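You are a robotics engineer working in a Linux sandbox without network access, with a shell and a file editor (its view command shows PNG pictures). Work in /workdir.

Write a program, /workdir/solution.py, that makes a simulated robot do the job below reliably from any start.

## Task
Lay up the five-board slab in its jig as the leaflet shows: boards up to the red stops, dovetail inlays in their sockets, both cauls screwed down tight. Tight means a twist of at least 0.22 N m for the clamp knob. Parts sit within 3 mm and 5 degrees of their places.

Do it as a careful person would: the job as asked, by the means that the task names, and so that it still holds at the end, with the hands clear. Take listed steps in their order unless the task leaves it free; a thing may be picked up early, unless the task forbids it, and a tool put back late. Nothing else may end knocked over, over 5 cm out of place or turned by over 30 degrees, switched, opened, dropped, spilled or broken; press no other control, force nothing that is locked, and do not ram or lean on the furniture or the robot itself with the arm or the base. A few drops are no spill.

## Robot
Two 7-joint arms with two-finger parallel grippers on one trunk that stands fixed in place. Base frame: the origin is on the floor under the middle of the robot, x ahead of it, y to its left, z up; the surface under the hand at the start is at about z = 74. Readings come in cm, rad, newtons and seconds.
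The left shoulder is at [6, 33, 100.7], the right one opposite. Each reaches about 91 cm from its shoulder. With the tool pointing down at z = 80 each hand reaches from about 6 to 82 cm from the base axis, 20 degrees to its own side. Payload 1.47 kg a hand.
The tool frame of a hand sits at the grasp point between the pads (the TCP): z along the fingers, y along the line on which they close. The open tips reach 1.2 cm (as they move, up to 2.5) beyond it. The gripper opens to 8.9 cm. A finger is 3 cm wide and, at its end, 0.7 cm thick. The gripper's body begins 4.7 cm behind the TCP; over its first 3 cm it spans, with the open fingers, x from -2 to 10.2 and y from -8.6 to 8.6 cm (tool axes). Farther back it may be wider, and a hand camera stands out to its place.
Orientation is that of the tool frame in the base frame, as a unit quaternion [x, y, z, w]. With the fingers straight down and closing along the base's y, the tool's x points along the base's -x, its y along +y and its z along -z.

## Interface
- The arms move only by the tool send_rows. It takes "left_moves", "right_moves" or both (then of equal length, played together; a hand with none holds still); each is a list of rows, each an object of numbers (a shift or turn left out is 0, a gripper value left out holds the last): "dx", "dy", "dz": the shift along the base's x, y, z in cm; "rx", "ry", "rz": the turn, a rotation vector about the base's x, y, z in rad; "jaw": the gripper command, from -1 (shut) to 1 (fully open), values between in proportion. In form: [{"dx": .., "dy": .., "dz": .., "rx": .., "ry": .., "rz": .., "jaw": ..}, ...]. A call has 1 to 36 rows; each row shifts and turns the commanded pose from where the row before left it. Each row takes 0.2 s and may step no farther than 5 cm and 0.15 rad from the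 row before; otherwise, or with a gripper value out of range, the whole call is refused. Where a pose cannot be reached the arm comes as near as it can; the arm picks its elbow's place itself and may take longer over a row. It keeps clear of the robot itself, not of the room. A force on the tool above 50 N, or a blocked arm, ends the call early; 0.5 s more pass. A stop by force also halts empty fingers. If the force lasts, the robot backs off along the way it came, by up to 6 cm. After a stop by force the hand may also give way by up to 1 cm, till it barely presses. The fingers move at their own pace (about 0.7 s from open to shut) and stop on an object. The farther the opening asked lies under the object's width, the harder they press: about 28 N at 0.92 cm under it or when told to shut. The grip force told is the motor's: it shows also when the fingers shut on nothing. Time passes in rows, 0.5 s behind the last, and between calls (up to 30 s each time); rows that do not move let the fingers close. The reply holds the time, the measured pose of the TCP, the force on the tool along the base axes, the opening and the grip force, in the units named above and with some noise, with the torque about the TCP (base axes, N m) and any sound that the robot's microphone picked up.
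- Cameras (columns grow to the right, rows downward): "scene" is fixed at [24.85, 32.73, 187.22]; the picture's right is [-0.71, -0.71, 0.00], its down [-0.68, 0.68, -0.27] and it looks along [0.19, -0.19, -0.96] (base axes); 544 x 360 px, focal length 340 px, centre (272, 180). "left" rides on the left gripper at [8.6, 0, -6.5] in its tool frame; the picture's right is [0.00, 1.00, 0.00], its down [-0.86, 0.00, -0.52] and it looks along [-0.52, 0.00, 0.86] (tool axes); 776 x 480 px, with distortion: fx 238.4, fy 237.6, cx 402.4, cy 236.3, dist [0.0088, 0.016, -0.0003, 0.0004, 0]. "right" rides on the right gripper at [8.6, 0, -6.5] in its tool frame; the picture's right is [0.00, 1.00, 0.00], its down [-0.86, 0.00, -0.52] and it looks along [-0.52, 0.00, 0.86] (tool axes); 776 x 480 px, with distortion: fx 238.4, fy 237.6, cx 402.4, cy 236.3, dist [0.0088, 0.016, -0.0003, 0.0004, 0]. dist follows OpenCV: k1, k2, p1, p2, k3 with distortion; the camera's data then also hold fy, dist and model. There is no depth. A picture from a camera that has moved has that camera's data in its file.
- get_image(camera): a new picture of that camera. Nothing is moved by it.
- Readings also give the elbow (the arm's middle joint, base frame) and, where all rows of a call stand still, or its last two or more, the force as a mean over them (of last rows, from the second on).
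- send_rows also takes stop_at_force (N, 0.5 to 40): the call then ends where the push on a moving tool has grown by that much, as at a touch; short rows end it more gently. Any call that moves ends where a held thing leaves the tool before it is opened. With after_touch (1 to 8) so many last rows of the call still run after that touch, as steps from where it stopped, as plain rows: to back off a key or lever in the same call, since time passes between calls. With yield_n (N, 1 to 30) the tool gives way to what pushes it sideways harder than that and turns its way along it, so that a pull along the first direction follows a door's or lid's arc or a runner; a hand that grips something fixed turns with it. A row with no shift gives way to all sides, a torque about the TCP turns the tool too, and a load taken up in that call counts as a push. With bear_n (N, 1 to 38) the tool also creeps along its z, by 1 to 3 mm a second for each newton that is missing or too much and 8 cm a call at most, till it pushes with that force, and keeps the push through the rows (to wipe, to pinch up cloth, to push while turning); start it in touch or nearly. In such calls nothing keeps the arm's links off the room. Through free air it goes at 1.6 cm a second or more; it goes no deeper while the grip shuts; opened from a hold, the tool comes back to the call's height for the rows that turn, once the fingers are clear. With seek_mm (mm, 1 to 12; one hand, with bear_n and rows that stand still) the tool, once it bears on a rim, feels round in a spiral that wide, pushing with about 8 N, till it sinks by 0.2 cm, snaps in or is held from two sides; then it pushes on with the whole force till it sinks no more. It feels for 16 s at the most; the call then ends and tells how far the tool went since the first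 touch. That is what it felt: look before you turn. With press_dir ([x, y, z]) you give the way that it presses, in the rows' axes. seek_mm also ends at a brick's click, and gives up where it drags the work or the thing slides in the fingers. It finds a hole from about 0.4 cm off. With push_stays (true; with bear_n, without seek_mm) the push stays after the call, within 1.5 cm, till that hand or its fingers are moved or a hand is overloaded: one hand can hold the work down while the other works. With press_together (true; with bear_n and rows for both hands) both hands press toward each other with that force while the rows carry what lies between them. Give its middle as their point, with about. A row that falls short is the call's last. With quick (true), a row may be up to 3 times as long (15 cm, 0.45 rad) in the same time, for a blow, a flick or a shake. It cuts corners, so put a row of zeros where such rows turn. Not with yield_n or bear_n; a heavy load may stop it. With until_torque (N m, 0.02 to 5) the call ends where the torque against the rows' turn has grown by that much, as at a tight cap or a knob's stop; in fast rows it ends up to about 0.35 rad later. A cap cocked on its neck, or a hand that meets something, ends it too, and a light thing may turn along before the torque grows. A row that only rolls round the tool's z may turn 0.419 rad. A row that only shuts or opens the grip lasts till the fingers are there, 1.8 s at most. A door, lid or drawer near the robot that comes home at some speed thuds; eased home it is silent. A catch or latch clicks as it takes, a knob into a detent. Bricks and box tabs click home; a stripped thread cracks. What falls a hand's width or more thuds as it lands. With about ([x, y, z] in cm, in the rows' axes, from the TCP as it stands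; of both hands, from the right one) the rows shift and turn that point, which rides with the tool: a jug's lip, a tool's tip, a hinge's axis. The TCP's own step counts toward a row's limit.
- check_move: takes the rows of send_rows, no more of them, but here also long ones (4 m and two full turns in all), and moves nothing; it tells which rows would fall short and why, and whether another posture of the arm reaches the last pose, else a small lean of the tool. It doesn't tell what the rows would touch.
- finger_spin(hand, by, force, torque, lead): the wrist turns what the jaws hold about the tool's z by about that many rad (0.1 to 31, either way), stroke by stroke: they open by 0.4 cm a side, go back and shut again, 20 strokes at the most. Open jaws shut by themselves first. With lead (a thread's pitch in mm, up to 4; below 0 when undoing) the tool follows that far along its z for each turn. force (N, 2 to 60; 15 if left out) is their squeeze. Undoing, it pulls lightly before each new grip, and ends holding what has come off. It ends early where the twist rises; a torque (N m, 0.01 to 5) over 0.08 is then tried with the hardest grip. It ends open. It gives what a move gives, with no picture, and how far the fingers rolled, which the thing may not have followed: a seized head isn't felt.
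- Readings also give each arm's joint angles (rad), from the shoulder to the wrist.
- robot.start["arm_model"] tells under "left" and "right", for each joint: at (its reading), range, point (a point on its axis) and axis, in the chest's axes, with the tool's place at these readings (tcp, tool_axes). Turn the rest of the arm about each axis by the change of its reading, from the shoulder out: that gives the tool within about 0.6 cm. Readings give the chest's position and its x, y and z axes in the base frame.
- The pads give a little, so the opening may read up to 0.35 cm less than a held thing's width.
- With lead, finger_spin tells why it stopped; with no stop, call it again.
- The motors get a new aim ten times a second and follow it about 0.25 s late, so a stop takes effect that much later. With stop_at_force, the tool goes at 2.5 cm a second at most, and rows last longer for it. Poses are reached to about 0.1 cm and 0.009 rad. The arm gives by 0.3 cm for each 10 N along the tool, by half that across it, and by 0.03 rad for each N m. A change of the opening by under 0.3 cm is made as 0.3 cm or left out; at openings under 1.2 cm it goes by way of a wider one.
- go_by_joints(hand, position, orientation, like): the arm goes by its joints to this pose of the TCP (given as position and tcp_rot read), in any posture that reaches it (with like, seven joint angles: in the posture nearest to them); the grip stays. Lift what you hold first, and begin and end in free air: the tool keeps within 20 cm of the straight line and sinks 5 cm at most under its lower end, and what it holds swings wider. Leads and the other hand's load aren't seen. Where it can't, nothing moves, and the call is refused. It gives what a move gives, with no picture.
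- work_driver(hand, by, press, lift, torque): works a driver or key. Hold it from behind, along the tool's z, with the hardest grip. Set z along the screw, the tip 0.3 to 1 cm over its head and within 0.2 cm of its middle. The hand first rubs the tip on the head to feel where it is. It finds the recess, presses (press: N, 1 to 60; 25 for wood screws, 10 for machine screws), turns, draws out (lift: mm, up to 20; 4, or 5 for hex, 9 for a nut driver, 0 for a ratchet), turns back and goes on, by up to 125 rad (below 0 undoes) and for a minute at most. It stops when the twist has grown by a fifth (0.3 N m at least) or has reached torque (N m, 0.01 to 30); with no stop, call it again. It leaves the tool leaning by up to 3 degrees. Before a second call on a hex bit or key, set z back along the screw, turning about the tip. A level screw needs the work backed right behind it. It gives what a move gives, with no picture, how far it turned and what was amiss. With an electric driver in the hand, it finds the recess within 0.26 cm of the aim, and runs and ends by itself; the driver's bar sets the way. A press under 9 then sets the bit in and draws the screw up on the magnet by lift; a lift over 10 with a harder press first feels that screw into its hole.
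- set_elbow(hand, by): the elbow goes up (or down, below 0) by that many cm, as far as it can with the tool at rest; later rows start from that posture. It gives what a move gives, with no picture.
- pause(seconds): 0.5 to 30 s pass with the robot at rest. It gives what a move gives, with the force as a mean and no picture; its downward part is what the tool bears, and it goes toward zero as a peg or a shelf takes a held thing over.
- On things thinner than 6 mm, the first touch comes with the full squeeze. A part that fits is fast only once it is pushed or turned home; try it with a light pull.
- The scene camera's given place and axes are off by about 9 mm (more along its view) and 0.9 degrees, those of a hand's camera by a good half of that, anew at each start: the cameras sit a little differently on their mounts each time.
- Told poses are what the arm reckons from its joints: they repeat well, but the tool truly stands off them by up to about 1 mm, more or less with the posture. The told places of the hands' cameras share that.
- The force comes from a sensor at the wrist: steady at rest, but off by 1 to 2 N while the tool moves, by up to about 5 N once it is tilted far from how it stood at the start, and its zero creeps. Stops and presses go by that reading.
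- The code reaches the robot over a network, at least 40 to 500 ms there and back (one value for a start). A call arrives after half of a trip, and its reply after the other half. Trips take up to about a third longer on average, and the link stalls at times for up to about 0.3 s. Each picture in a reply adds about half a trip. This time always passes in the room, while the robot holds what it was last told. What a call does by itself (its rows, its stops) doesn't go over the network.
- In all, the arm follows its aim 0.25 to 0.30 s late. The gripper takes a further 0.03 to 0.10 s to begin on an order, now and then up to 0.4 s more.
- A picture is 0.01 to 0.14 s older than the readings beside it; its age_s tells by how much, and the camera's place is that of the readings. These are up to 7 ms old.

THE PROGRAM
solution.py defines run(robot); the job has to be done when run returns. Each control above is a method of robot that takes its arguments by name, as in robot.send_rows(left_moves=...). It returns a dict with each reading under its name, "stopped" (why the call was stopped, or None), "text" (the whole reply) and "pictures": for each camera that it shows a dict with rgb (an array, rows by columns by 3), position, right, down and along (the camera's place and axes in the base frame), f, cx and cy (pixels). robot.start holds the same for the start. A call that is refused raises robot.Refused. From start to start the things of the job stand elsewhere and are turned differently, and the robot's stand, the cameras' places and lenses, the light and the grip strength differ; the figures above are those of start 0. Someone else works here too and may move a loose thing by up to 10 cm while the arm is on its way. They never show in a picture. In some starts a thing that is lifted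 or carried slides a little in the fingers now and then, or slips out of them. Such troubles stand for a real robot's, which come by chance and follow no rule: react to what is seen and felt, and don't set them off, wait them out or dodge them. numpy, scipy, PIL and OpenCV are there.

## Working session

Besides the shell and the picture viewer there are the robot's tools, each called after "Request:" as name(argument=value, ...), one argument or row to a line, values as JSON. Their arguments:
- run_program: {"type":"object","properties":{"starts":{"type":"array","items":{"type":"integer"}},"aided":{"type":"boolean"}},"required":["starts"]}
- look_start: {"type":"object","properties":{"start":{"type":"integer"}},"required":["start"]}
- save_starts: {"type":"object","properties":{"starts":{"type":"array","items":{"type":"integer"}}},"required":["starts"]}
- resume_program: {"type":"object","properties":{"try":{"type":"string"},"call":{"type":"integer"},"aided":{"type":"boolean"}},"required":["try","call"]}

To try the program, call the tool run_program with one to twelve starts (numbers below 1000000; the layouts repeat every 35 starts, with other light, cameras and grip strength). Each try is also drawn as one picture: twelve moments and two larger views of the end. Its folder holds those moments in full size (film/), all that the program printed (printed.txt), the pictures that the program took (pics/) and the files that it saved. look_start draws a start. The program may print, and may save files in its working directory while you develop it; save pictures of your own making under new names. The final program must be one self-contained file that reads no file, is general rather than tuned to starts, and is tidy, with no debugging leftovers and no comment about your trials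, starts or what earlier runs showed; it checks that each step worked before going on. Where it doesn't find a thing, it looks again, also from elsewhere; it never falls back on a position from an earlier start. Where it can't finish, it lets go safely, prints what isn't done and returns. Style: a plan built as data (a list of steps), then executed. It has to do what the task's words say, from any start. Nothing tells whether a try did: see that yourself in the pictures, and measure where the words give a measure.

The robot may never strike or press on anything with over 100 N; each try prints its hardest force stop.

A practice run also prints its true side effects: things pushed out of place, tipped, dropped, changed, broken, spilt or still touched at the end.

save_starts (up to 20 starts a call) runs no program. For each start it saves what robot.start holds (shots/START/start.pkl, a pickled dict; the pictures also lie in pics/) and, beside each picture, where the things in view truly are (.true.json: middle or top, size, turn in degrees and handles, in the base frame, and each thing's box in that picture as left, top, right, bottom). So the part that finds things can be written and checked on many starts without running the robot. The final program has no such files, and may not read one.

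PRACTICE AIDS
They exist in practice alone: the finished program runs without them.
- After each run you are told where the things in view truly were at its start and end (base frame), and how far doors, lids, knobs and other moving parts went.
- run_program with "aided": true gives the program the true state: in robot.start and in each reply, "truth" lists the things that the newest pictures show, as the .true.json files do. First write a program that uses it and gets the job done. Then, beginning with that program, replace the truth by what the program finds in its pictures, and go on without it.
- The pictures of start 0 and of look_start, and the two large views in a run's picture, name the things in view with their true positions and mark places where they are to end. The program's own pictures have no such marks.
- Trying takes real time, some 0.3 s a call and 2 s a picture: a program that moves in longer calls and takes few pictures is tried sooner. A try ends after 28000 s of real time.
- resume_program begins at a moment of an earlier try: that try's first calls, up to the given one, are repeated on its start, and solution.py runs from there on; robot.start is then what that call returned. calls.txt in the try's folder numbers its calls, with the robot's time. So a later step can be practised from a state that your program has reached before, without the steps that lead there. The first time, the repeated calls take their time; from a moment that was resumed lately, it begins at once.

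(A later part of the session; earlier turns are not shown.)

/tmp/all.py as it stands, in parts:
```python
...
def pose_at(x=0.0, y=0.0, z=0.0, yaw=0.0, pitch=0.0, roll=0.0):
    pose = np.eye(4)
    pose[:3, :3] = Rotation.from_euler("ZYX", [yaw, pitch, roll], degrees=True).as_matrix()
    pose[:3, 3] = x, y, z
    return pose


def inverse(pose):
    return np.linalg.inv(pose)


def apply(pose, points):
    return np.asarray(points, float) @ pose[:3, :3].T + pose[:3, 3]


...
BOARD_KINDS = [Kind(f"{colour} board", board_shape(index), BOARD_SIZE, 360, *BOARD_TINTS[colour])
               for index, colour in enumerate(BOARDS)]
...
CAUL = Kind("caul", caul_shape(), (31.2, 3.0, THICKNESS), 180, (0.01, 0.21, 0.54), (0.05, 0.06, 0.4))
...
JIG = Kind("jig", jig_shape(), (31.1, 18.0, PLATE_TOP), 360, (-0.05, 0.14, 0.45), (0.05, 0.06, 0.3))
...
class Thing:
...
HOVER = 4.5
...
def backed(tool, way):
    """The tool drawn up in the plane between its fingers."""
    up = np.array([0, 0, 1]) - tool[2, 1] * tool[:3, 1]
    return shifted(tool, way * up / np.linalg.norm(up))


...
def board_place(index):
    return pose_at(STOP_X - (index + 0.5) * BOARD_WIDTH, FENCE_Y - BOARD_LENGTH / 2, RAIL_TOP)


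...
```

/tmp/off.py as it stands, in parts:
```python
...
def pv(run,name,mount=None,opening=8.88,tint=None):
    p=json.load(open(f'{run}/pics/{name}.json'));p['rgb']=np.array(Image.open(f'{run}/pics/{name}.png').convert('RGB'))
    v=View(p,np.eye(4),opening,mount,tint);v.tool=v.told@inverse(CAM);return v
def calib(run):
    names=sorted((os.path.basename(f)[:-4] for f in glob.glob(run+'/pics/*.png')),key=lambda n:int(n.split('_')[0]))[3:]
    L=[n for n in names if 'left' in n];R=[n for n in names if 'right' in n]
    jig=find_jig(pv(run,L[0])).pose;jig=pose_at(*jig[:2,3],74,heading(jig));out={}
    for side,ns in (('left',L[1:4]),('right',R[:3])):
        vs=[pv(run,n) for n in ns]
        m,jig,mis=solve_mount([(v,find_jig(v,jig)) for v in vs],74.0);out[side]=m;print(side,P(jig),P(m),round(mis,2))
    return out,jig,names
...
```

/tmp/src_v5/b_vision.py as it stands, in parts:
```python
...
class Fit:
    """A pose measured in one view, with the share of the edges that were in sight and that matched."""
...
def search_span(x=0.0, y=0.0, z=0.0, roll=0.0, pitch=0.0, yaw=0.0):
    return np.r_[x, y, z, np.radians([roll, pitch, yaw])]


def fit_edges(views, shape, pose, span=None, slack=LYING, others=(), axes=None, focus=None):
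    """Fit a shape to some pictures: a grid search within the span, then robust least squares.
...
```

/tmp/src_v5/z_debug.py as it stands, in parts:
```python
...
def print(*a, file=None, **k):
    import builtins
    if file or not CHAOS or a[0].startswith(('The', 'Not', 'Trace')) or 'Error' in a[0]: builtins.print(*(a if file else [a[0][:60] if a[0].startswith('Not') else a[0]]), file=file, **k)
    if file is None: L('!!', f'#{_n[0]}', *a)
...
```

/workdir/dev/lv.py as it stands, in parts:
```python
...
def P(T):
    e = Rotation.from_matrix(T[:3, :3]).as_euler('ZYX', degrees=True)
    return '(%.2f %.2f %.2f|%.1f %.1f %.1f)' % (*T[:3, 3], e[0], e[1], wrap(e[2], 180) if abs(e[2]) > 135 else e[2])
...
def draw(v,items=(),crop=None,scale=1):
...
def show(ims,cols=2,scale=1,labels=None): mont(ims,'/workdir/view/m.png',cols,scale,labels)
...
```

View /workdir/view/m.png

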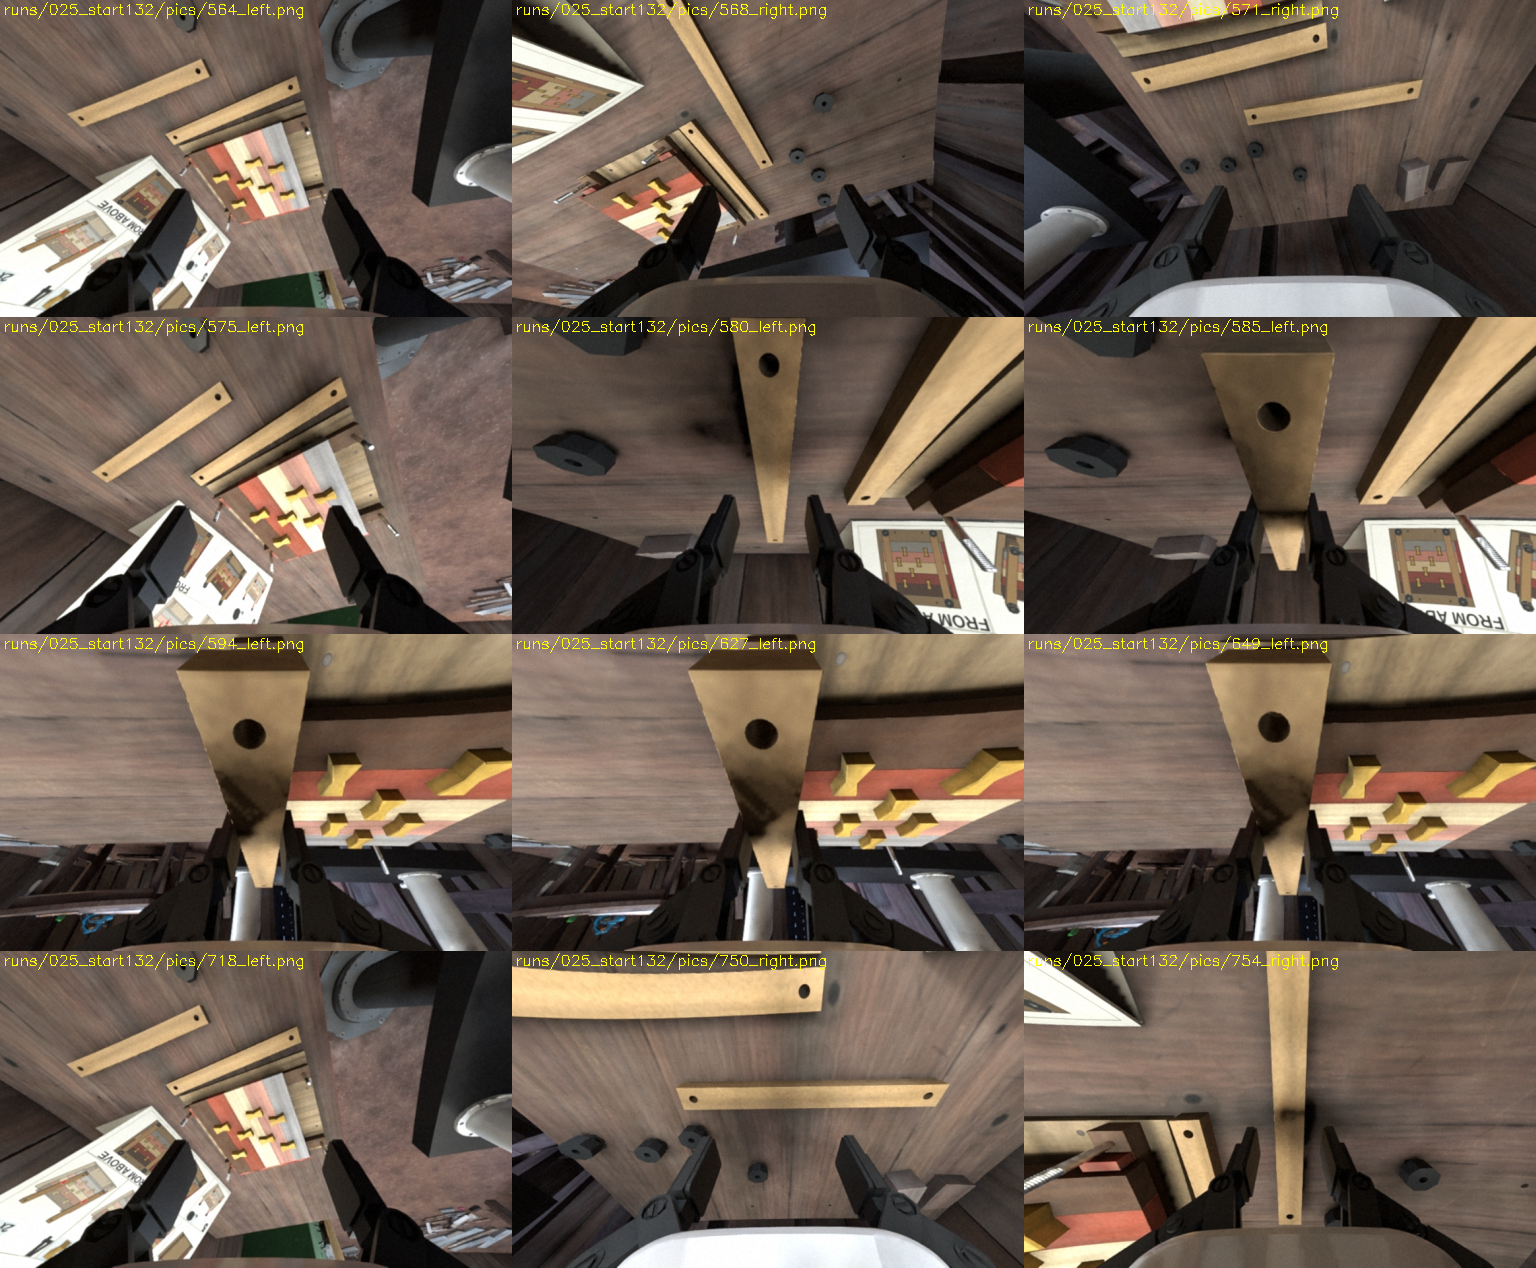

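```bash
cd /workdir && cat > /tmp/off4.py <<'E'
SKIP=1
exec(open('/workdir/dev/off.py').read())
run='runs/025_start132';M,jig,names=calib(run)
oth=[Thing(JIG,jig),Thing(CAUL,pose_at(60.8,-2.5,74,2))]
for n in '551_left 556_left 564_left 568_right 571_right 575_left 580_left 718_left 722_right 725_right 728_right 732_right 740_right 743_right 747_right 750_right 754_right 771_right 775_right'.split():
    k=int(n[:3]);v=pv(run,n,M[n.split('_')[1]],5.0 if k in(556,580,732,754,775) else 8.88)
    t=pose_at(76.3,-12.0,74,-1) if k<700 else pose_at(76.4,-12.4,74,0)
    f=fit_edges([v],CAUL.shape,t,search_span(.5,.5,yaw=2),others=oth)
    print(n,'sup %.2f seen %.2f'%(f.support,f.seen),P(f.pose),'sd',np.sqrt(np.diag(np.linalg.inv(f.information)))[:3],'tool',P(v.tool))
E
OMP_NUM_THREADS=1 python3 /tmp/off4.py; sed -n '/^def fit_edges/,/^def /p' dev/src/b_vision.py;grep -n "^LYING\|^FREE\|^ARM_ERROR" dev/src/*.py;  sed -n '/    def look(/,/    def area/p' dev/src/e_job.py
```

```text
left (60.35 15.01 74.00|0.3 0.0 0.0) (0.46 0.27 0.30|-0.1 -0.1 0.3) 0.33
right (60.41 15.05 74.00|-0.0 0.0 0.0) (-0.11 0.18 -0.74|0.5 0.5 -0.2) 0.25
551_left sup 0.70 seen 1.00 (76.17 -11.96 74.00|-0.8 0.0 -0.0) sd [0.03 0.01 0.03] tool (59.30 -2.98 96.61|-120.8 0.0 -0.2)
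556_left sup 0.57 seen 0.87 (76.22 -12.01 73.98|-0.8 -0.0 0.0) sd [0.02 0.01 0.02] tool (69.54 -11.83 81.63|179.4 20.1 0.2)
564_left sup 0.76 seen 1.00 (76.13 -11.91 73.99|-0.8 0.0 -0.0) sd [0.04 0.01 0.03] tool (53.08 -1.10 103.16|-110.2 0.0 -0.1)
568_right sup 0.90 seen 0.84 (76.20 -12.03 74.00|-1.1 -0.0 0.0) sd [0.03 0.02 0.03] tool (70.43 -18.84 98.11|-24.7 0.1 0.3)
571_right sup 0.93 seen 1.00 (76.20 -11.97 73.99|-1.0 0.0 -0.0) sd [0.03 0.01 0.03] tool (68.70 -12.70 98.11|80.2 0.1 0.1)
575_left sup 0.76 seen 1.00 (76.17 -11.95 74.00|-0.8 0.0 -0.0) sd [0.03 0.01 0.03] tool (59.31 -3.06 96.60|-120.8 -0.2 -0.2)
580_left sup 0.60 seen 0.87 (76.21 -12.01 73.98|-0.8 -0.0 0.0) sd [0.02 0.01 0.02] tool (69.54 -11.86 81.60|179.5 19.9 0.3)
718_left sup 0.79 seen 1.00 (76.21 -12.26 74.00|0.4 0.0 -0.0) sd [0.03 0.01 0.03] tool (53.26 -1.17 103.15|-110.2 0.3 -0.2)
722_right sup 0.90 seen 0.84 (76.27 -12.36 74.00|0.0 -0.0 0.0) sd [0.03 0.02 0.03] tool (70.63 -18.92 98.24|-25.0 0.4 0.1)
725_right sup 0.91 seen 1.00 (76.24 -12.35 73.99|0.1 0.0 -0.0) sd [0.03 0.01 0.03] tool (68.78 -12.81 98.19|79.7 0.2 0.1)
728_right sup 0.94 seen 1.00 (76.26 -12.36 73.96|0.2 0.0 -0.0) sd [0.03 0.01 0.02] tool (72.35 -12.31 85.63|90.1 -0.2 0.1)
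732_right sup 0.49 seen 0.53 (75.92 -12.38 74.00|0.1 0.0 -0.0) sd [1.   0.01 0.03] tool (75.71 -12.41 81.50|0.2 -9.8 1.0)
740_right sup 0.91 seen 1.00 (76.24 -12.40 74.00|0.1 0.0 0.0) sd [0.03 0.02 0.03] tool (69.57 -15.84 98.11|-50.1 0.4 -0.3)
743_right sup 0.90 seen 0.86 (76.26 -12.40 74.00|0.1 -0.0 0.0) sd [0.03 0.02 0.03] tool (70.55 -19.21 98.10|-25.4 0.3 -0.1)
747_right sup 0.93 seen 1.00 (76.24 -12.34 73.99|0.1 0.0 -0.0) sd [0.03 0.01 0.03] tool (68.76 -13.05 98.11|79.8 0.5 -0.0)
750_right sup 0.94 seen 1.00 (76.29 -12.37 73.97|0.1 0.0 -0.0) sd [0.03 0.01 0.02] tool (72.41 -12.29 85.60|89.7 0.3 0.2)
754_right sup 0.49 seen 0.53 (75.75 -12.37 74.00|0.1 0.0 0.0) sd [1.   0.01 0.03] tool (75.75 -12.47 81.41|-0.1 -9.5 0.9)
771_right sup 0.92 seen 1.00 (76.28 -12.35 73.95|0.1 0.1 -0.0) sd [0.03 0.01 0.02] tool (72.32 -12.24 85.53|90.1 0.4 0.1)
775_right sup 0.48 seen 0.53 (75.75 -12.36 74.00|0.1 0.0 -0.0) sd [1.   0.01 0.03] tool (75.81 -12.37 81.40|-0.0 -9.8 0.9)
def fit_edges(views, shape, pose, span=None, slack=LYING, others=(), axes=None, focus=None):
    """Fit a shape to some pictures: a grid search within the span, then robust least squares.

    Span and slack are taken along the given axes (the base's by default). With a focus, the
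    edges near that point count most.
    """
    def scans_at(pose, ways):
        return [scan for scan in (EdgeScan(view, shape, pose, others, ways) for view in views) if scan.seen]

    frame = np.kron(np.eye(2), np.eye(3) if axes is None else axes)
    for shrink in (1.0, 0.3) if span is not None else ():
        ways = np.diag(span * shrink)[span > 0] @ frame.T
        count = 13 if len(ways) <= 3 else 7
        twists = np.array(list(product(np.linspace(-1, 1, count), repeat=len(ways)))) @ ways
        scans = scans_at(pose, ways)
        if not scans:
            return Fit(pose)
        pose = twisted(pose, twists[np.argmax(sum(scan.votes(twists, 1 / count) for scan in scans))])
    start, prior = pose, frame @ np.diag(slack ** -2.0) @ frame.T
    for scale in (1.2, 0.7, 0.5):
        scans = scans_at(pose, np.zeros((1, 6)))
        if not scans:
            return Fit(pose)
        findings = [(scan.chosen, scan.jacobian, *scan.nearest_edges()) for scan in scans]
        chosen, jacobian, offsets, clarity = map(np.concatenate, zip(*findings))
        worth = shape.weights[chosen] * clarity
        if focus is not None:
            worth /= 1 + (np.linalg.norm(apply(pose, shape.points[chosen]) - focus, axis=1) / 4) ** 2
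        step, so_far = np.zeros(6), twist_between(start, pose)
        for _ in range(4):
            weights = worth / (1 + ((offsets - jacobian @ step) / scale) ** 2) ** 2
            information = jacobian.T @ (weights[:, None] * jacobian) + prior
            step = np.linalg.solve(information, jacobian.T @ (weights * offsets) - prior @ so_far)
        pose = twisted(pose, step)
    matched = clarity * (abs(offsets - jacobian @ step) < 0.8)
    along_x = abs(shape.tangents[chosen, 0]) > 0.4
    shares = shape.weights[chosen] ** 2 * [along_x, ~along_x]
    support = np.mean([matched @ share / (share.sum() + 0.5) for share in shares])
    return Fit(pose, max(scan.seen for scan in scans), support, information)


def colour_peaks(view, kind, level, others, middle=None, half=50.0):
dev/src/b_vision.py:4:LYING = np.array([1.0, 1.0, 0.03, 0.002, 0.002, 0.5])
dev/src/b_vision.py:5:FREE = np.array([1.0, 1.0, 1.0, 0.1, 0.1, 0.5])
dev/src/b_vision.py:6:ARM_ERROR = np.array([0.03, 0.03, 0.03, 0.001, 0.001, 0.001])
    def look(self, arms, points, yaws=None):
        """A picture of the points, by the first of the arms that can take one."""
        for arm in arms:
            turns = yaws or sorted(range(-135, 181, 45), key=lambda yaw: abs(wrap(yaw - heading(arm.aim))))
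            viewpoint = self.bench.viewpoint(arm, points, turns)
            if viewpoint is not None:
                self.go(arm, viewpoint)
                arm.jaws(MAX_OPENING)
                return arm.picture()
        raise OutOfSight("no camera can be brought to see the place")

    def area(self, x0, x1, y0, y1, z=0.0):
```

```bash
cd /workdir && cat > /tmp/off5.py <<'E'
SKIP=1
exec(open('/workdir/dev/off.py').read())
run='runs/025_start132';M,jig,names=calib(run)
v=pv(run,'580_left',M['left'],5.0)
tool=backed(v.tool,-HOVER);lp=inverse(tool)@pose_at(76.2,-12.0,74,-0.8);print('load',P(lp))
built=[Thing(k,jig@board_place(i)) for i,k in enumerate(BOARD_KINDS)]
ims=[]
for n in [n for n in names if 584<int(n[:3])<710]:
    v=pv(run,n,M['left'],2.9)
    fits=[fit_edges([v],CAUL.shape,v.tool@lp,search_span(x=.6*w,y=.2,z=.5*w,pitch=5*w),np.array([0.5,0.1,0.3,0.015,0.15,0.015]),axes=v.tool[:3,:3]) for w in(.4,1,2)]
    f=max(fits,key=lambda f:f.support+.04*(f is fits[0]));lp=inverse(v.tool)@f.pose
    h=apply(inverse(jig)@f.pose,[(-14,0,0),(14,0,0)])
    print(n,'%.2f'%f.support,P(lp),'holes',h[0],h[1],'tool',P(v.tool))
    if n[:3] in('589','594','649','705'):
        fj=fit_edges([v],JIG.shape,jig,search_span(.5,.5,yaw=1),others=built+[Thing(CAUL,f.pose)]);print('    jig',P(fj.pose),'%.2f %.2f'%(fj.support,fj.seen))
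        ims.append(draw(v,[(CAUL.shape,f.pose),(JIG.shape,fj.pose)]))
show(ims)
E
OMP_NUM_THREADS=1 python3 /tmp/off5.py; sed -n '/^def grips_for/,/^class Bench/p' dev/src/d_bench.py;  sed -n '/^def long_grip/,/^def grips_for/p' dev/src/d_bench.py
```

```text
left (60.35 15.01 74.00|0.3 0.0 0.0) (0.46 0.27 0.30|-0.1 -0.1 0.3) 0.33
right (60.41 15.05 74.00|-0.0 0.0 0.0) (-0.11 0.18 -0.74|0.5 0.5 -0.2) 0.25
load (-5.21 -0.04 5.18|-179.8 -19.9 0.2)
585_left 0.82 (-5.20 0.01 5.25|179.8 -20.0 0.1) holes [  1.85 -26.8    4.44] [ 29.84 -27.22   4.39] tool (69.56 -11.87 81.58|178.9 19.9 -0.1)
589_left 0.89 (-5.22 0.00 5.27|179.8 -20.0 0.2) holes [13.96 10.64 10.16] [-14.04  10.65  10.22] tool (67.08 25.67 87.34|-0.3 20.2 -0.1)
    jig (60.43 15.24 74.00|-0.5 0.0 -0.0) 0.49 0.02
594_left 0.89 (-5.22 0.00 5.27|179.8 -20.0 0.1) holes [14.38 10.57  8.35] [-13.62  10.82   8.41] tool (67.50 25.66 85.53|-0.8 20.1 -0.0)
    jig (60.37 15.12 74.00|-0.1 0.0 -0.0) 0.62 0.05
599_left 0.86 (-5.22 0.00 5.25|179.7 -20.0 -0.0) holes [14.34 10.59  8.36] [-13.66  10.82   8.43] tool (67.46 25.66 85.53|-0.7 20.1 0.0)
604_left 0.87 (-5.23 -0.00 5.25|179.7 -20.0 -0.1) holes [14.34 10.46  8.36] [-13.66  10.7    8.42] tool (67.46 25.54 85.52|-0.7 20.1 0.0)
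609_left 0.83 (-5.23 -0.00 5.23|179.7 -20.0 -0.1) holes [14.44 10.62  8.36] [-13.56  10.86   8.42] tool (67.56 25.70 85.51|-0.8 20.1 0.0)
613_left 0.81 (-5.23 0.00 5.23|179.7 -20.0 -0.1) holes [14.39 10.6   8.83] [-13.61  10.83   8.87] tool (67.51 25.68 85.97|-0.7 20.1 -0.0)
617_left 0.84 (-5.23 -0.00 5.22|179.7 -19.9 -0.2) holes [14.16 10.56  8.35] [-13.84  10.79   8.41] tool (67.28 25.64 85.49|-0.7 20.1 0.1)
622_left 0.86 (-5.23 -0.00 5.21|179.8 -19.8 -0.2) holes [14.5  10.51  8.36] [-13.5   10.78   8.44] tool (67.61 25.59 85.50|-0.8 20.0 0.0)
627_left 0.88 (-5.23 -0.00 5.20|179.8 -19.8 -0.2) holes [14.34 10.65  8.35] [-13.66  10.91   8.41] tool (67.44 25.74 85.48|-0.8 19.9 -0.0)
632_left 0.90 (-5.23 -0.00 5.19|179.8 -19.8 -0.0) holes [14.25 10.44  8.39] [-13.74  10.71   8.42] tool (67.35 25.53 85.51|-0.8 19.8 -0.0)
635_left 0.90 (-5.23 -0.00 5.19|179.8 -19.8 0.1) holes [14.3  10.43  8.78] [-13.7   10.7    8.76] tool (67.39 25.52 85.88|-0.8 19.7 -0.0)
639_left 0.84 (-5.25 0.00 5.17|179.8 -19.6 0.0) holes [14.5  10.58  8.37] [-13.5   10.86   8.44] tool (67.59 25.67 85.50|-0.8 19.8 0.0)
644_left 0.84 (-5.35 0.01 4.98|179.7 -17.5 -0.1) holes [13.92 10.65  7.22] [-14.05  10.85   8.45] tool (67.08 25.71 84.67|-0.6 20.1 0.3)
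649_left 0.91 (-5.37 0.00 4.95|179.8 -17.3 0.0) holes [14.44 10.41  8.38] [-13.56  10.67   8.43] tool (67.45 25.50 85.52|-0.7 17.4 0.1)
    jig (60.44 15.06 74.00|0.3 0.0 -0.0) 0.54 0.10
655_left 0.88 (-5.37 0.00 4.95|179.7 -17.3 -0.1) holes [14.46 10.65  8.37] [-13.54  10.92   8.42] tool (67.47 25.74 85.51|-0.8 17.4 -0.0)
658_left 0.93 (-5.37 0.00 4.95|179.8 -17.3 -0.1) holes [14.39 10.66  8.82] [-13.61  10.9    8.88] tool (67.40 25.74 85.96|-0.7 17.4 0.1)
663_left 0.90 (-5.45 -0.00 4.78|179.7 -15.7 -0.2) holes [14.01 10.46  7.23] [-13.96  10.69   8.43] tool (67.10 25.54 84.68|-0.7 18.1 0.0)
668_left 0.93 (-5.45 -0.01 4.77|179.8 -15.5 -0.4) holes [14.6  10.57  8.39] [-13.4   10.8    8.43] tool (67.54 25.64 85.54|-0.7 15.6 0.0)
673_left 0.91 (-5.45 -0.01 4.76|179.8 -15.6 -0.4) holes [14.14 10.68  8.34] [-13.86  10.95   8.41] tool (67.09 25.77 85.47|-0.8 15.7 -0.1)
678_left 0.89 (-5.46 -0.01 4.74|179.8 -15.5 -0.4) holes [14.36 10.33  8.4 ] [-13.64  10.57   8.43] tool (67.30 25.40 85.52|-0.7 15.6 -0.0)
681_left 0.92 (-5.46 -0.02 4.74|179.8 -15.5 -0.5) holes [14.33 10.32  8.78] [-13.66  10.58   8.83] tool (67.28 25.40 85.90|-0.8 15.6 -0.1)
685_left 0.89 (-5.46 -0.01 4.73|179.8 -15.5 -0.5) holes [14.6  10.66  8.37] [-13.4   10.91   8.41] tool (67.55 25.73 85.48|-0.7 15.5 0.0)
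691_left 0.90 (-5.55 -0.01 4.52|179.8 -13.5 -0.4) holes [13.94 10.57  7.25] [-14.03  10.8    8.42] tool (66.94 25.64 84.67|-0.7 15.9 -0.0)
696_left 0.89 (-5.56 -0.01 4.51|179.8 -13.4 -0.2) holes [14.62 10.39  8.41] [-13.38  10.64   8.42] tool (67.48 25.47 85.52|-0.7 13.4 -0.0)
702_left 0.89 (-5.56 -0.00 4.51|179.8 -13.3 -0.2) holes [14.28 10.78  8.38] [-13.71  11.     8.4 ] tool (67.15 25.86 85.50|-0.7 13.3 0.0)
705_left 0.89 (-5.56 -0.00 4.50|179.8 -13.3 -0.0) holes [14.28 10.76  8.79] [-13.72  10.99   8.84] tool (67.14 25.85 85.91|-0.7 13.4 -0.0)
    jig (60.46 15.25 74.00|0.3 0.0 -0.0) 0.54 0.09
def grips_for(kind, pose, exact):
    """The grips for a part at a pose; a small part that does not lie flat cannot be gripped exactly."""
    askew = slant(pose) > FLAT
    face_up = slant(pose) < (FLAT if kind.small else 45)
    grips = [grip for grip in flat_grips(kind) if face_up and (grip.exact or not exact)]
    if not exact and (kind.small or askew):
        grips += rough_grips(kind, kind.levelled(pose), 0)
        grips += rough_grips(kind, pose, 4) if askew else ()
    return grips


class Bench:
```

View /workdir/view/m.png

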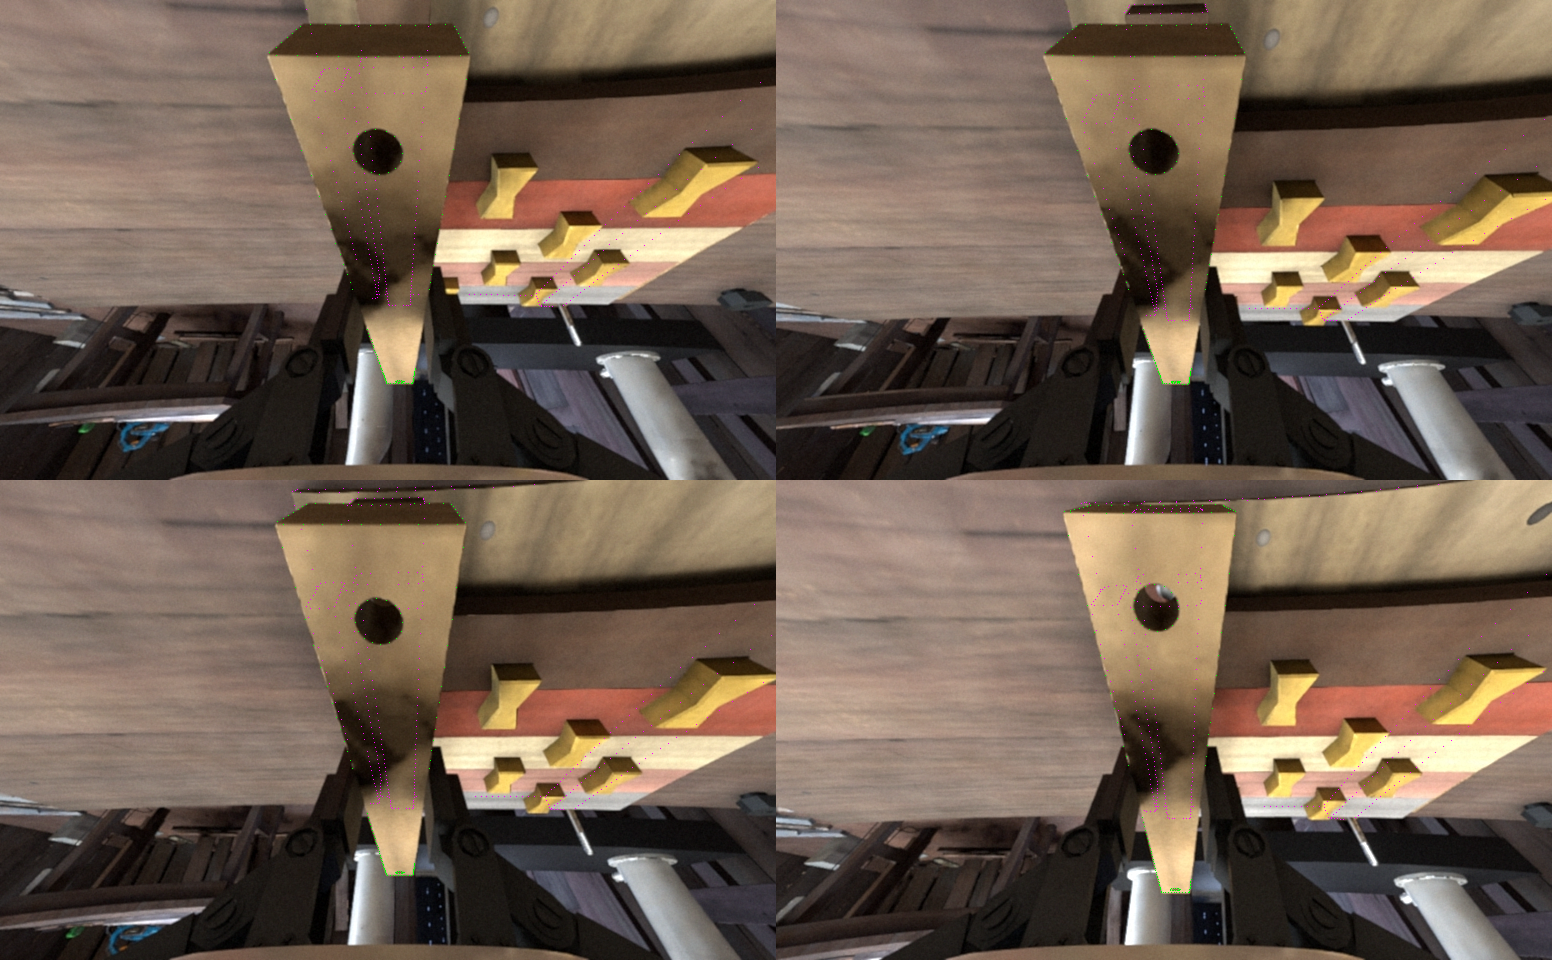

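```bash
cd /workdir
cat > dev/aims.py <<'E'
import re,glob,sys,numpy as np
for d in sorted(glob.glob(f'/workdir/runs/{sys.argv[1]}*')):
    t=open(d+'/log.txt').read();o=[]
    for m in re.finditer(r' > pick (\w+) (caul|knob) \([^)]*\) grip \(([^)]*)\)((?:(?! > pick).)*?)fit aim_at_studs seen (\S+) sup (\S+) \[([^\]]*)\] \[([^\]]*)\](.*?)( > release|== STEP)',t,re.S):
        n=len(re.findall(r'send_r [lr] [5-9] \S* ?\(',m[9]))
        g=[float(x) for x in m[3].replace('|',' ').split()];s=[float(x) for x in m[7].split()];r=[float(x) for x in m[8].split()]
        if m[2]=='caul': o.append(f'C{m[1][0]} at{g[0]:.0f} tilt{g[4]:.0f} seen{m[5]} sup{m[6]} d({s[0]:.2f},{s[1]:.2f},{r[2]:.1f}) pics{m[9].count("PIC")}')
        else: o.append(f'K{m[1][0]} {m[5]}')
    print(d[-7:],' | '.join(o))
E
python3 dev/aims.py 022; python3 dev/aims.py 019; sed -n '/^def flat_grips/,/^def rough_grips/p' dev/src/d_bench.py; sed -n '/^class Fit/,/^class EdgeScan/p' dev/src/b_vision.py;  sed -n '/^class Arm/,/def reading/p' dev/src/c_arm.py; grep -n "self.seen" dev/src/b_vision.py
```

```text
start36 Cl at6 tilt0 seen0.12 sup0.76 d(0.06,-0.08,0.4) pics1 | Cl at-6 tilt0 seen0.16 sup0.79 d(-0.06,-0.13,0.5) pics1 | Kl 0.17 | Kr 0.30 | Kr 0.27 | Kr 0.14
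start40 Cl at6 tilt0 seen0.18 sup0.84 d(0.04,0.12,-0.2) pics1 | Cl at6 tilt0 seen0.16 sup0.83 d(0.02,0.12,-0.1) pics1 | Kl 0.40 | Kr 0.35 | Kr 0.11 | Kr 0.10
start43 Cl at6 tilt0 seen0.16 sup0.79 d(0.09,0.05,0.3) pics1 | Cl at-6 tilt10 seen0.15 sup0.75 d(0.08,0.17,0.2) pics1 | Kl 0.16 | Kl 0.13 | Kr 0.07 | Kr 0.08
start44 Cl at-6 tilt0 seen0.14 sup0.76 d(-0.12,-0.01,-0.1) pics1 | Cl at-6 tilt0 seen0.13 sup0.77 d(-0.11,-0.06,-0.0) pics1 | Kl 0.18 | Kr 0.22 | Kr 0.18 | Kr 0.11
start46 Cr at6 tilt0 seen0.18 sup0.73 d(-0.00,0.01,0.1) pics1 | Cr at6 tilt0 seen0.17 sup0.85 d(0.03,0.04,0.0) pics1 | Kr 0.32 | Kr 0.16 | Kr 0.14 | Kr 0.10
start47 Cl at-6 tilt0 seen0.09 sup0.72 d(-0.08,-0.26,0.3) pics2 | Cr at6 tilt0 seen0.15 sup0.87 d(0.08,-0.01,0.1) pics1 | Kl 0.20 | Kr 0.10 | Kr 0.12 | Kr 0.10
start52 Cr at5 tilt-20 seen0.20 sup0.85 d(0.03,-0.06,0.0) pics1 | Cr at6 tilt0 seen0.17 sup0.73 d(-0.06,-0.28,0.0) pics8 | Kl 0.19 | Kr 0.30 | Kr 0.19 | Kr 0.12
start55 Cl at-6 tilt0 seen0.20 sup0.71 d(0.01,0.14,0.3) pics1 | Cr at5 tilt-10 seen0.16 sup0.76 d(-0.01,-0.00,0.0) pics1 | Kl 0.16 | Kr 0.18 | Kr 0.11 | Kr 0.14
start60 Cr at6 tilt0 seen0.15 sup0.84 d(0.02,0.00,-0.0) pics1 | Cr at6 tilt0 seen0.16 sup0.83 d(-0.02,0.02,0.0) pics1 | Kl 0.18 | Kr 0.41 | Kr 0.13 | Kr 0.10
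start64 Cl at-6 tilt0 seen0.14 sup0.70 d(-0.11,0.16,0.2) pics1 | Cl at-6 tilt0 seen0.13 sup0.88 d(-0.14,0.12,0.2) pics1 | Kl 0.27 | Kr 0.18 | Kr 0.14 | Kr 0.12
start65 Cr at6 tilt0 seen0.18 sup0.77 d(-0.08,0.02,0.0) pics1 | Cr at6 tilt0 seen0.17 sup0.76 d(0.03,-0.02,0.1) pics1 | Kl 0.18 | Kr 0.13 | Kr 0.22 | Kr 0.14
start69 Cl at-6 tilt0 seen0.16 sup0.83 d(-0.08,0.03,0.4) pics1 | Cl at-6 tilt0 seen0.13 sup0.66 d(-0.20,-0.13,0.4) pics1 | Kl 0.43 | Kr 0.18 | Kl 0.23 | Kr 0.14
start24 Cr at5 tilt-10 seen0.17 sup0.69 d(0.03,0.02,0.0) pics1 | Cr at6 tilt0 seen0.10 sup0.78 d(0.02,-0.06,0.1) pics1 | Kr 0.27 | Kr 0.15 | Kr 0.12 | Kr 0.14
start26 Cl at-6 tilt0 seen0.19 sup0.76 d(0.03,0.07,0.2) pics1 | Cr at6 tilt10 seen0.09 sup0.88 d(0.01,0.00,-0.0) pics1 | Kr 0.22 | Kr 0.11 | Kr 0.13
start27 
_start3 Cr at6 tilt0 seen0.17 sup0.82 d(0.05,-0.01,-0.0) pics1 | Cr at6 tilt0 seen0.15 sup0.81 d(-0.02,-0.12,0.0) pics1 | Kl 0.09 | Kr 0.12 | Kr 0.24 | Kr 0.14
start32 Cr at6 tilt0 seen0.14 sup0.76 d(0.11,-0.10,0.0) pics1 | Cr at6 tilt0 seen0.13 sup0.85 d(-0.08,-0.09,0.0) pics1 | Kr 0.25 | Kr 0.39 | Kr 0.33 | Kr 0.09
_start8 Cl at6 tilt0 seen0.17 sup0.78 d(-0.03,0.11,0.4) pics1 | Cl at-6 tilt10 seen0.18 sup0.81 d(-0.12,-0.02,0.4) pics1 | Kl 0.19 | Kl 0.14
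def flat_grips(kind):
    """The grips for a part that lies on its proper face."""
    if kind is INLAY:
        return [small_grip(1.2, 3.6, yaw, tilt, 0, True) for yaw in (90, -90) for tilt in TILTS[:5]]
    if kind is KNOB:
        return [small_grip(0.55, KNOB_WIDTH, yaw, tilt, 0, True) for yaw in range(0, 360, 45) for tilt in TILTS[:5]]
    if kind is CAUL:
        return [grip_at(sign * along, 0, 0.3, 3.0, 90 - 90 * sign, tilt, abs(along) / 6, along > 5 and abs(tilt) <= 20)
                for sign in (1, -1) for along in (0, 3, -3, 5.7, -5.7) for tilt in TILTS[:6]]
    return [grip_at(0, along, 0.3, BOARD_WIDTH, yaw, tilt, (along / 4) ** 2, lean == 0, lean)
            for yaw, along, tilt, lean in product((90, -90), (0, 2, -2, 4, -4, 6, -6), TILTS[:7], (0, 5, -5, 9, -9))]


def rough_grips(kind, pose, cost):
class Fit:
    """A pose measured in one view, with the share of the edges that were in sight and that matched."""
    pose: np.ndarray
    seen: float = 0.0
    support: float = 0.0
    information: np.ndarray = None


class View:
    """One picture of a hand camera. The mount is the correction of the camera's told pose."""

    def __init__(self, picture, tool, opening, mount, bench_tint):
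        self.rgb = np.asarray(picture["rgb"], np.float32)
        self.focal = np.array([picture["f"], picture["fy"]])
        self.centre = np.array([picture["cx"], picture["cy"]])
        self.distortion = picture["dist"]
        self.told = pose_at(*picture["position"])
        axes = np.transpose([picture["right"], picture["down"], picture["along"]])
        self.told[:3, :3] = Rotation.from_matrix(axes).as_matrix()
        self.tool, self.hand, self.bench_tint = tool, hand_shape(round(opening, 1)), bench_tint
        self.camera = self.told if mount is None else self.told @ mount
        self.hand_margin = 0.9 if mount is None else 0.15

    @property
    def eye(self):
        return self.camera[:3, 3]

    def project(self, points):
        local = (points - self.eye) @ self.camera[:3, :3]
        depth = np.maximum(local[:, 2], 0.01)
        x, y = np.clip(local[:, 0] / depth, -4, 4), np.clip(local[:, 1] / depth, -4, 4)
        k1, k2, p1, p2, k3 = self.distortion
        r2 = x * x + y * y
        gain = 1 + r2 * (k1 + r2 * (k2 + r2 * k3))
        bent = np.c_[x * gain + 2 * p1 * x * y + p2 * (r2 + 2 * x * x),
                     y * gain + p1 * (r2 + 2 * y * y) + 2 * p2 * x * y]
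        return bent * self.focal + self.centre

    def sees(self, points, others=()):
        """Which points lie in the picture, hidden neither by the hand nor by the other things."""
        pixels = self.project(points)
        seen = ((pixels > 4) & (pixels < np.array(self.rgb.shape[1::-1]) - 5)).all(axis=1)
        seen[seen] = ~self.hand.hides(self.tool, points[seen], self.eye, self.hand_margin)
        for other in others:
            seen[seen] = ~other.kind.shape.hides(other.pose, points[seen], self.eye, -0.05)
        return seen

    def colours(self, pixels):
        pixels = pixels.astype(np.float32)
        return cv2.remap(self.rgb, pixels[..., 0], pixels[..., 1], cv2.INTER_CUBIC, borderMode=cv2.BORDER_REPLICATE)

    def plan_view(self, middle, half, cell):
        """A level square about a point, as a grid of points and the tints that the picture has there."""
        steps = np.arange(-half, half + cell / 2, cell)
        grid = np.stack(np.meshgrid(steps, steps, [0.0], indexing="ij"), axis=-1)[:, :, 0] + middle
        rgb = self.colours(self.project(grid.reshape(-1, 3)).reshape(len(steps), -1, 2))
        return grid, tints_of(cv2.GaussianBlur(np.clip(rgb, 0, 255), (0, 0), 0.7))

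    def common_tints(self, middle, depth, others=()):
        """The tints of a level strip across the bench, the commonest first."""
        grid, tints = self.plan_view(middle, 45, 1.5)
        in_strip = abs(grid[..., 0] - middle[0]) < depth
        tints = tints[in_strip][self.sees(grid[in_strip], others)]
        modes = []
        while len(tints) and len(modes) < 4:
            kinship = np.exp(-0.5 * (((tints[:, None] - tints) / [0.04, 0.04, 0.25]) ** 2).sum(axis=2))
            weights = kinship[np.argmax(kinship.sum(axis=1))]
            modes.append(weights @ tints / weights.sum())
            tints = tints[weights < 0.2]
        return modes

    def likeness(self, kind, tints):
        return np.exp(-0.25 * (((tints - self.bench_tint - kind.tint) / kind.spread) ** 2).sum(axis=-1) ** 1.5)


class EdgeScan:
class Arm:
    """One arm. Rows are steps from the commanded pose, which is not told, so `aim` keeps track of it."""

    def __init__(self, link, name):
        self.link, self.name, self.shoulder = link, name, SHOULDERS[name]
        self.side = 1 if name == "left" else -1
        self.aim = self.tool
        self.mount = self.bench_tint = None
        self.load = self.load_pose = self.taken_at = None
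        self.dropped = False

    def reading(self, what):
98:        self.seen = self.weights.sum() / max(shape.weights[facing].sum(), 1)
100:            self.seen = 0.0
```

```bash
cd /workdir && cat dev/dry.py; grep -n "^class Grip" -B1 -A8 dev/src/d_bench.py; grep -n "^class Thing" -B1 dev/src/a_shapes.py; grep -n "^def flat_grips" -B1 dev/src/d_bench.py; sed -n 1,30p dev/src/a_shapes.py; grep -n "mount\|failures" dev/src/z_debug.py | cut -c1-220
```

```text
# plan-level dry run on all layouts: no vision, kinematic moves only.  dry.py seed move_prob [layouts]
exec(open('/workdir/dev/lv.py').read())
JG={n:xy for ns,xy in [((0,1),(45,10)),((2,),(60,0)),((3,17,23,30),(60,5)),((9,12,18),(60,10)),((13,20,27,29,34),(60,15)),((24,),(60,-5)),((4,26),(40,-5)),((8,),(40,15)),((5,),(55,15)),((6,19,33),(55,5)),((14,28),(55,10)),((10,11,15,22,25),(55,0)),((7,),(50,10)),((16,),(50,5)),((21,31,32),(50,0))] for n in ns};rng=np.random.default_rng(int(sys.argv[1]));MOVE=float(sys.argv[2])
notes=[]
class Fake(Arm):
    def __init__(s,link,name):
        s._t=None;s._o=8.88;Arm.__init__(s,link,name);s._t=s.aim
    @property
    def tool(s): return Arm.tool.fget(s) if s._t is None else s._t.copy()
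    opening=property(lambda s:s._o); contortion=0
    def reading(s,w):
        if w=='joint angles': return [0]*6+[s.side*np.radians(s.posture(s.tool)[2])]
        return Arm.reading(s,w)
    def follow(s,poses,**o):
        for p in poses:
            e=apply(p,[(0,0,0),(0,0,-TOOL_LENGTH)])[:,:2]
            if np.linalg.norm(e-s.shoulder[:2]*[1,-1],axis=1).min()<20 or e[:,0].min()<12: notes.append('crowd');break
            if s.posture(p)[0]<12: notes.append('near%.0f'%s.posture(p)[0]);break
        if o.get('stop_at_force')==6 and len(poses)>25: notes.append('narrow')
        s._t=s.aim=poses[-1]
    def send(s,*a,**k): pass
    def jaws(s,o): s._o=min(o,8.88)
    def picture(s): return None
    def feel(s,t,n,pace=0.3): s.follow([t]); return n in (3,4,6)
class Dry(Joiner):
    def inspect_slab(s): s.look_at_slab()
    def look_closely(s,arm,thing,yaw):
        s.look([arm], apply(thing.pose, thing.kind.shape.corners), [yaw + turn for turn in (0, 30, -30, 60, -60, 90, -90, 180)])
        if not getattr(thing,'moved',0) and rng.random()<MOVE:
            thing.moved=1
            for _ in range(50):
                a=rng.uniform(0,6.3);p=twisted(thing.pose,np.r_[rng.uniform(3,9)*np.array([np.cos(a),np.sin(a)]),0,0,0,rng.uniform(-.1,.1)])
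                pts=apply(p,thing.kind.shape.points)
                if s.bench.clearance(pts[pts[:,2]>s.bench.level+.5]*[1,1,0]+[0,0,s.bench.level+.6],ignore=thing)>0.5 and apply(inverse(s.bench.jig),pts)[:,0].min()>-21:
                    thing.pose=p;s.last=f'{thing.kind.name} {P(p)}';return False
        thing.moved=1
        return True
    def pick(s,arm,thing,grip):
        t=thing.pose@grip.tool;arm.jaws(s.bench.opening_for(t,grip.width,thing,(*SPARES,.6)));s.go(arm,backed(t,HOVER));arm._o=grip.width
        arm.load,arm.load_pose=thing,inverse(grip.tool);s.bench.things.remove(thing);arm.follow([raised(t,HOVER)])
    def inspect_load(s,arm): pass
    def find_lost(s):
        s.bench.things+=s.bench.lost;s.bench.lost=[]
    def measure_boards(s,boards):
        p=s.area(-10,12,-13,14,SLAB_TOP);s.look(s.nearest_arms(p.mean(axis=0)),p);return np.zeros((len(boards),2))
    def set_aside(s,arm,t): notes.append('r'+arm.load.kind.name[0]);return Joiner.set_aside(s,arm,t)
    def drag_nearer(s,t): r=Joiner.drag_nearer(s,t);notes.extend(['drag']*r);return r
    def slide_clear(s,t): r=Joiner.slide_clear(s,t);notes.extend(['slide']*r);return r
    def put(s,arm,goal):
        arm.follow([goal@inverse(arm.load_pose)]);t=s.release(arm);t.pose=goal;t.placed=True;return t
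    def set_inlay(s,joint,y):
        arm,goal=s.fetch(INLAY,s.bench.jig@pose_at(STOP_X-(joint+1)*BOARD_WIDTH,y,SLAB_TOP-1));s.take_aim(arm,raised(goal,3.6));s.put(arm,goal)
    def aim_at_studs(s,arm,goal): s.take_aim(arm,raised(goal,s.bench.level+STUD_TOP+1.8-goal[2,3]));return goal
    def work_in(s,arm,rim,*a): arm.follow([rim@inverse(arm.load_pose)])
    def leave_at(s,arm,goal): s.put(arm,goal)
    def turn_knob(s,knob,most,rate,q):
        arm,grip,stroke=s.bench.stroke_for(s.nearest_arms(knob.pose[:3,3]),knob);s.go(arm,raised(knob.pose@grip.tool,HOVER));arm.jaws(4.5)
        if most>100 and (stroke<180 or slant(grip.tool)<179): notes.append(f'k{180-slant(grip.tool):.0f}/{stroke}')
        knob.pose[2,3]=s.bench.level+CAUL_TOP;return True
for n in map(int,sys.argv[3:]) if sys.argv[3:] else range(35):
    j=Dry(_R(n));j.arms=[Fake(j.link,k) for k in SHOULDERS];j.left,j.right=j.arms;b=j.bench;j.last=''
    g=JG[n];b.jig=pose_at(g[0]+.5+rng.normal(0,.1),g[1]+rng.normal(0,.1),74.03,rng.normal(0,.2))
    b.things=[Thing(JIG,b.jig),Thing(LEAFLET,b.jig@pose_at(rng.uniform(24,28),rng.uniform(-5,12),0,rng.uniform(-3,3)))]
    for t in truth(n):
        K=next(k for k in STOCK if k.name.split()[0] in t['name']);b.things.append(Thing(K,pose_at(*t['centre'][:2],74.03,t['yaw']+90)))
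    while any(b.things[1].kind.shape.gap(b.things[1].pose,apply(raised(t.pose,.1),t.kind.shape.points)).min()<1 for t in b.things[2:]): b.things[1].pose=b.jig@pose_at(rng.uniform(24,29),rng.uniform(-12,14),0,rng.uniform(-3,3))
    while b.missing(KNOB):
        p=b.jig@pose_at(rng.uniform(-18,26),rng.uniform(-52,-16),0,rng.uniform(0,45))
        if b.clearance(Thing(KNOB,p).middle[None])>4.5: b.things.append(Thing(KNOB,p))
    notes.clear();t0=time.time();res='ok'
    for step in make_plan()[4:]:
        try: getattr(j,step.skill)(*step.arguments)
        except Trouble as e: res=f'FAIL {step.what}: {e}; last moved {j.last}; jig {b.jig[:2,3]}';pickle.dump(dict(jig=('A',b.jig.tolist()),parked=[],arms=[{},{}],things=[('T',dict(kind=('K',t.kind.name),pose=('A',t.pose.tolist()),placed=('V',t.placed))) for t in b.things]),open(f'/tmp/fail_{sys.argv[1]}_{n}.pkl','wb'));break
    print(n,res,' '.join(notes),'%.0fs'%(time.time()-t0),flush=True)
13-@dataclass(eq=False)
14:class Grip:
15-    """A way to hold a part: the tool's pose in the part's frame. Only an exact grip will do for fitting it."""
16-    tool: np.ndarray
17-    width: float
18-    cost: float
19-    exact: bool
20-
21-
22-def grip_at(x, y, z, width, yaw, tilt, cost, exact, lean=0.0):
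272-@dataclass(eq=False)
273:class Thing:
33-@lru_cache(maxsize=None)
34:def flat_grips(kind):
"""Lay up the five-board slab: boards, dovetail inlays, cauls, clamp knobs.

Lengths are in cm and angles in degrees unless said otherwise; a pose is a 4 x 4 matrix.
Things are found by their colour and then measured by fitting their edges to the pictures
of the hand cameras, which are first calibrated on the jig.
"""
from contextlib import suppress
from copy import copy
from dataclasses import dataclass
from functools import lru_cache
from itertools import islice, product

import cv2
import numpy as np
from scipy.ndimage import gaussian_filter, map_coordinates
from scipy.optimize import least_squares
from scipy.spatial import ConvexHull
from scipy.spatial.transform import Rotation

# ---------------------------------------------------------------- poses


def pose_at(x=0.0, y=0.0, z=0.0, yaw=0.0, pitch=0.0, roll=0.0):
    pose = np.eye(4)
    pose[:3, :3] = Rotation.from_euler("ZYX", [yaw, pitch, roll], degrees=True).as_matrix()
    pose[:3, 3] = x, y, z
    return pose


def inverse(pose):
45:_wrap(None, 'solve_mount', lambda r, *a: f'{P(r[0])} jig {P(r[1])} misfit {r[2]:.2f} sup {[round(float(f.support),2) for _, f in a[0]]}')
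75:                arms=[{k: _enc(getattr(a, k)) for k in ('aim', 'mount', 'bench_tint', 'load', 'load_pose', 'taken_at')} for a in j.arms])
84:    if self.load and len(poses) > 9 and not o and not _J[0].upset and _dice.random() < CHAOS.get(self.load.kind.name.split()[-1], 0) / (1 + self.load.failures):
```

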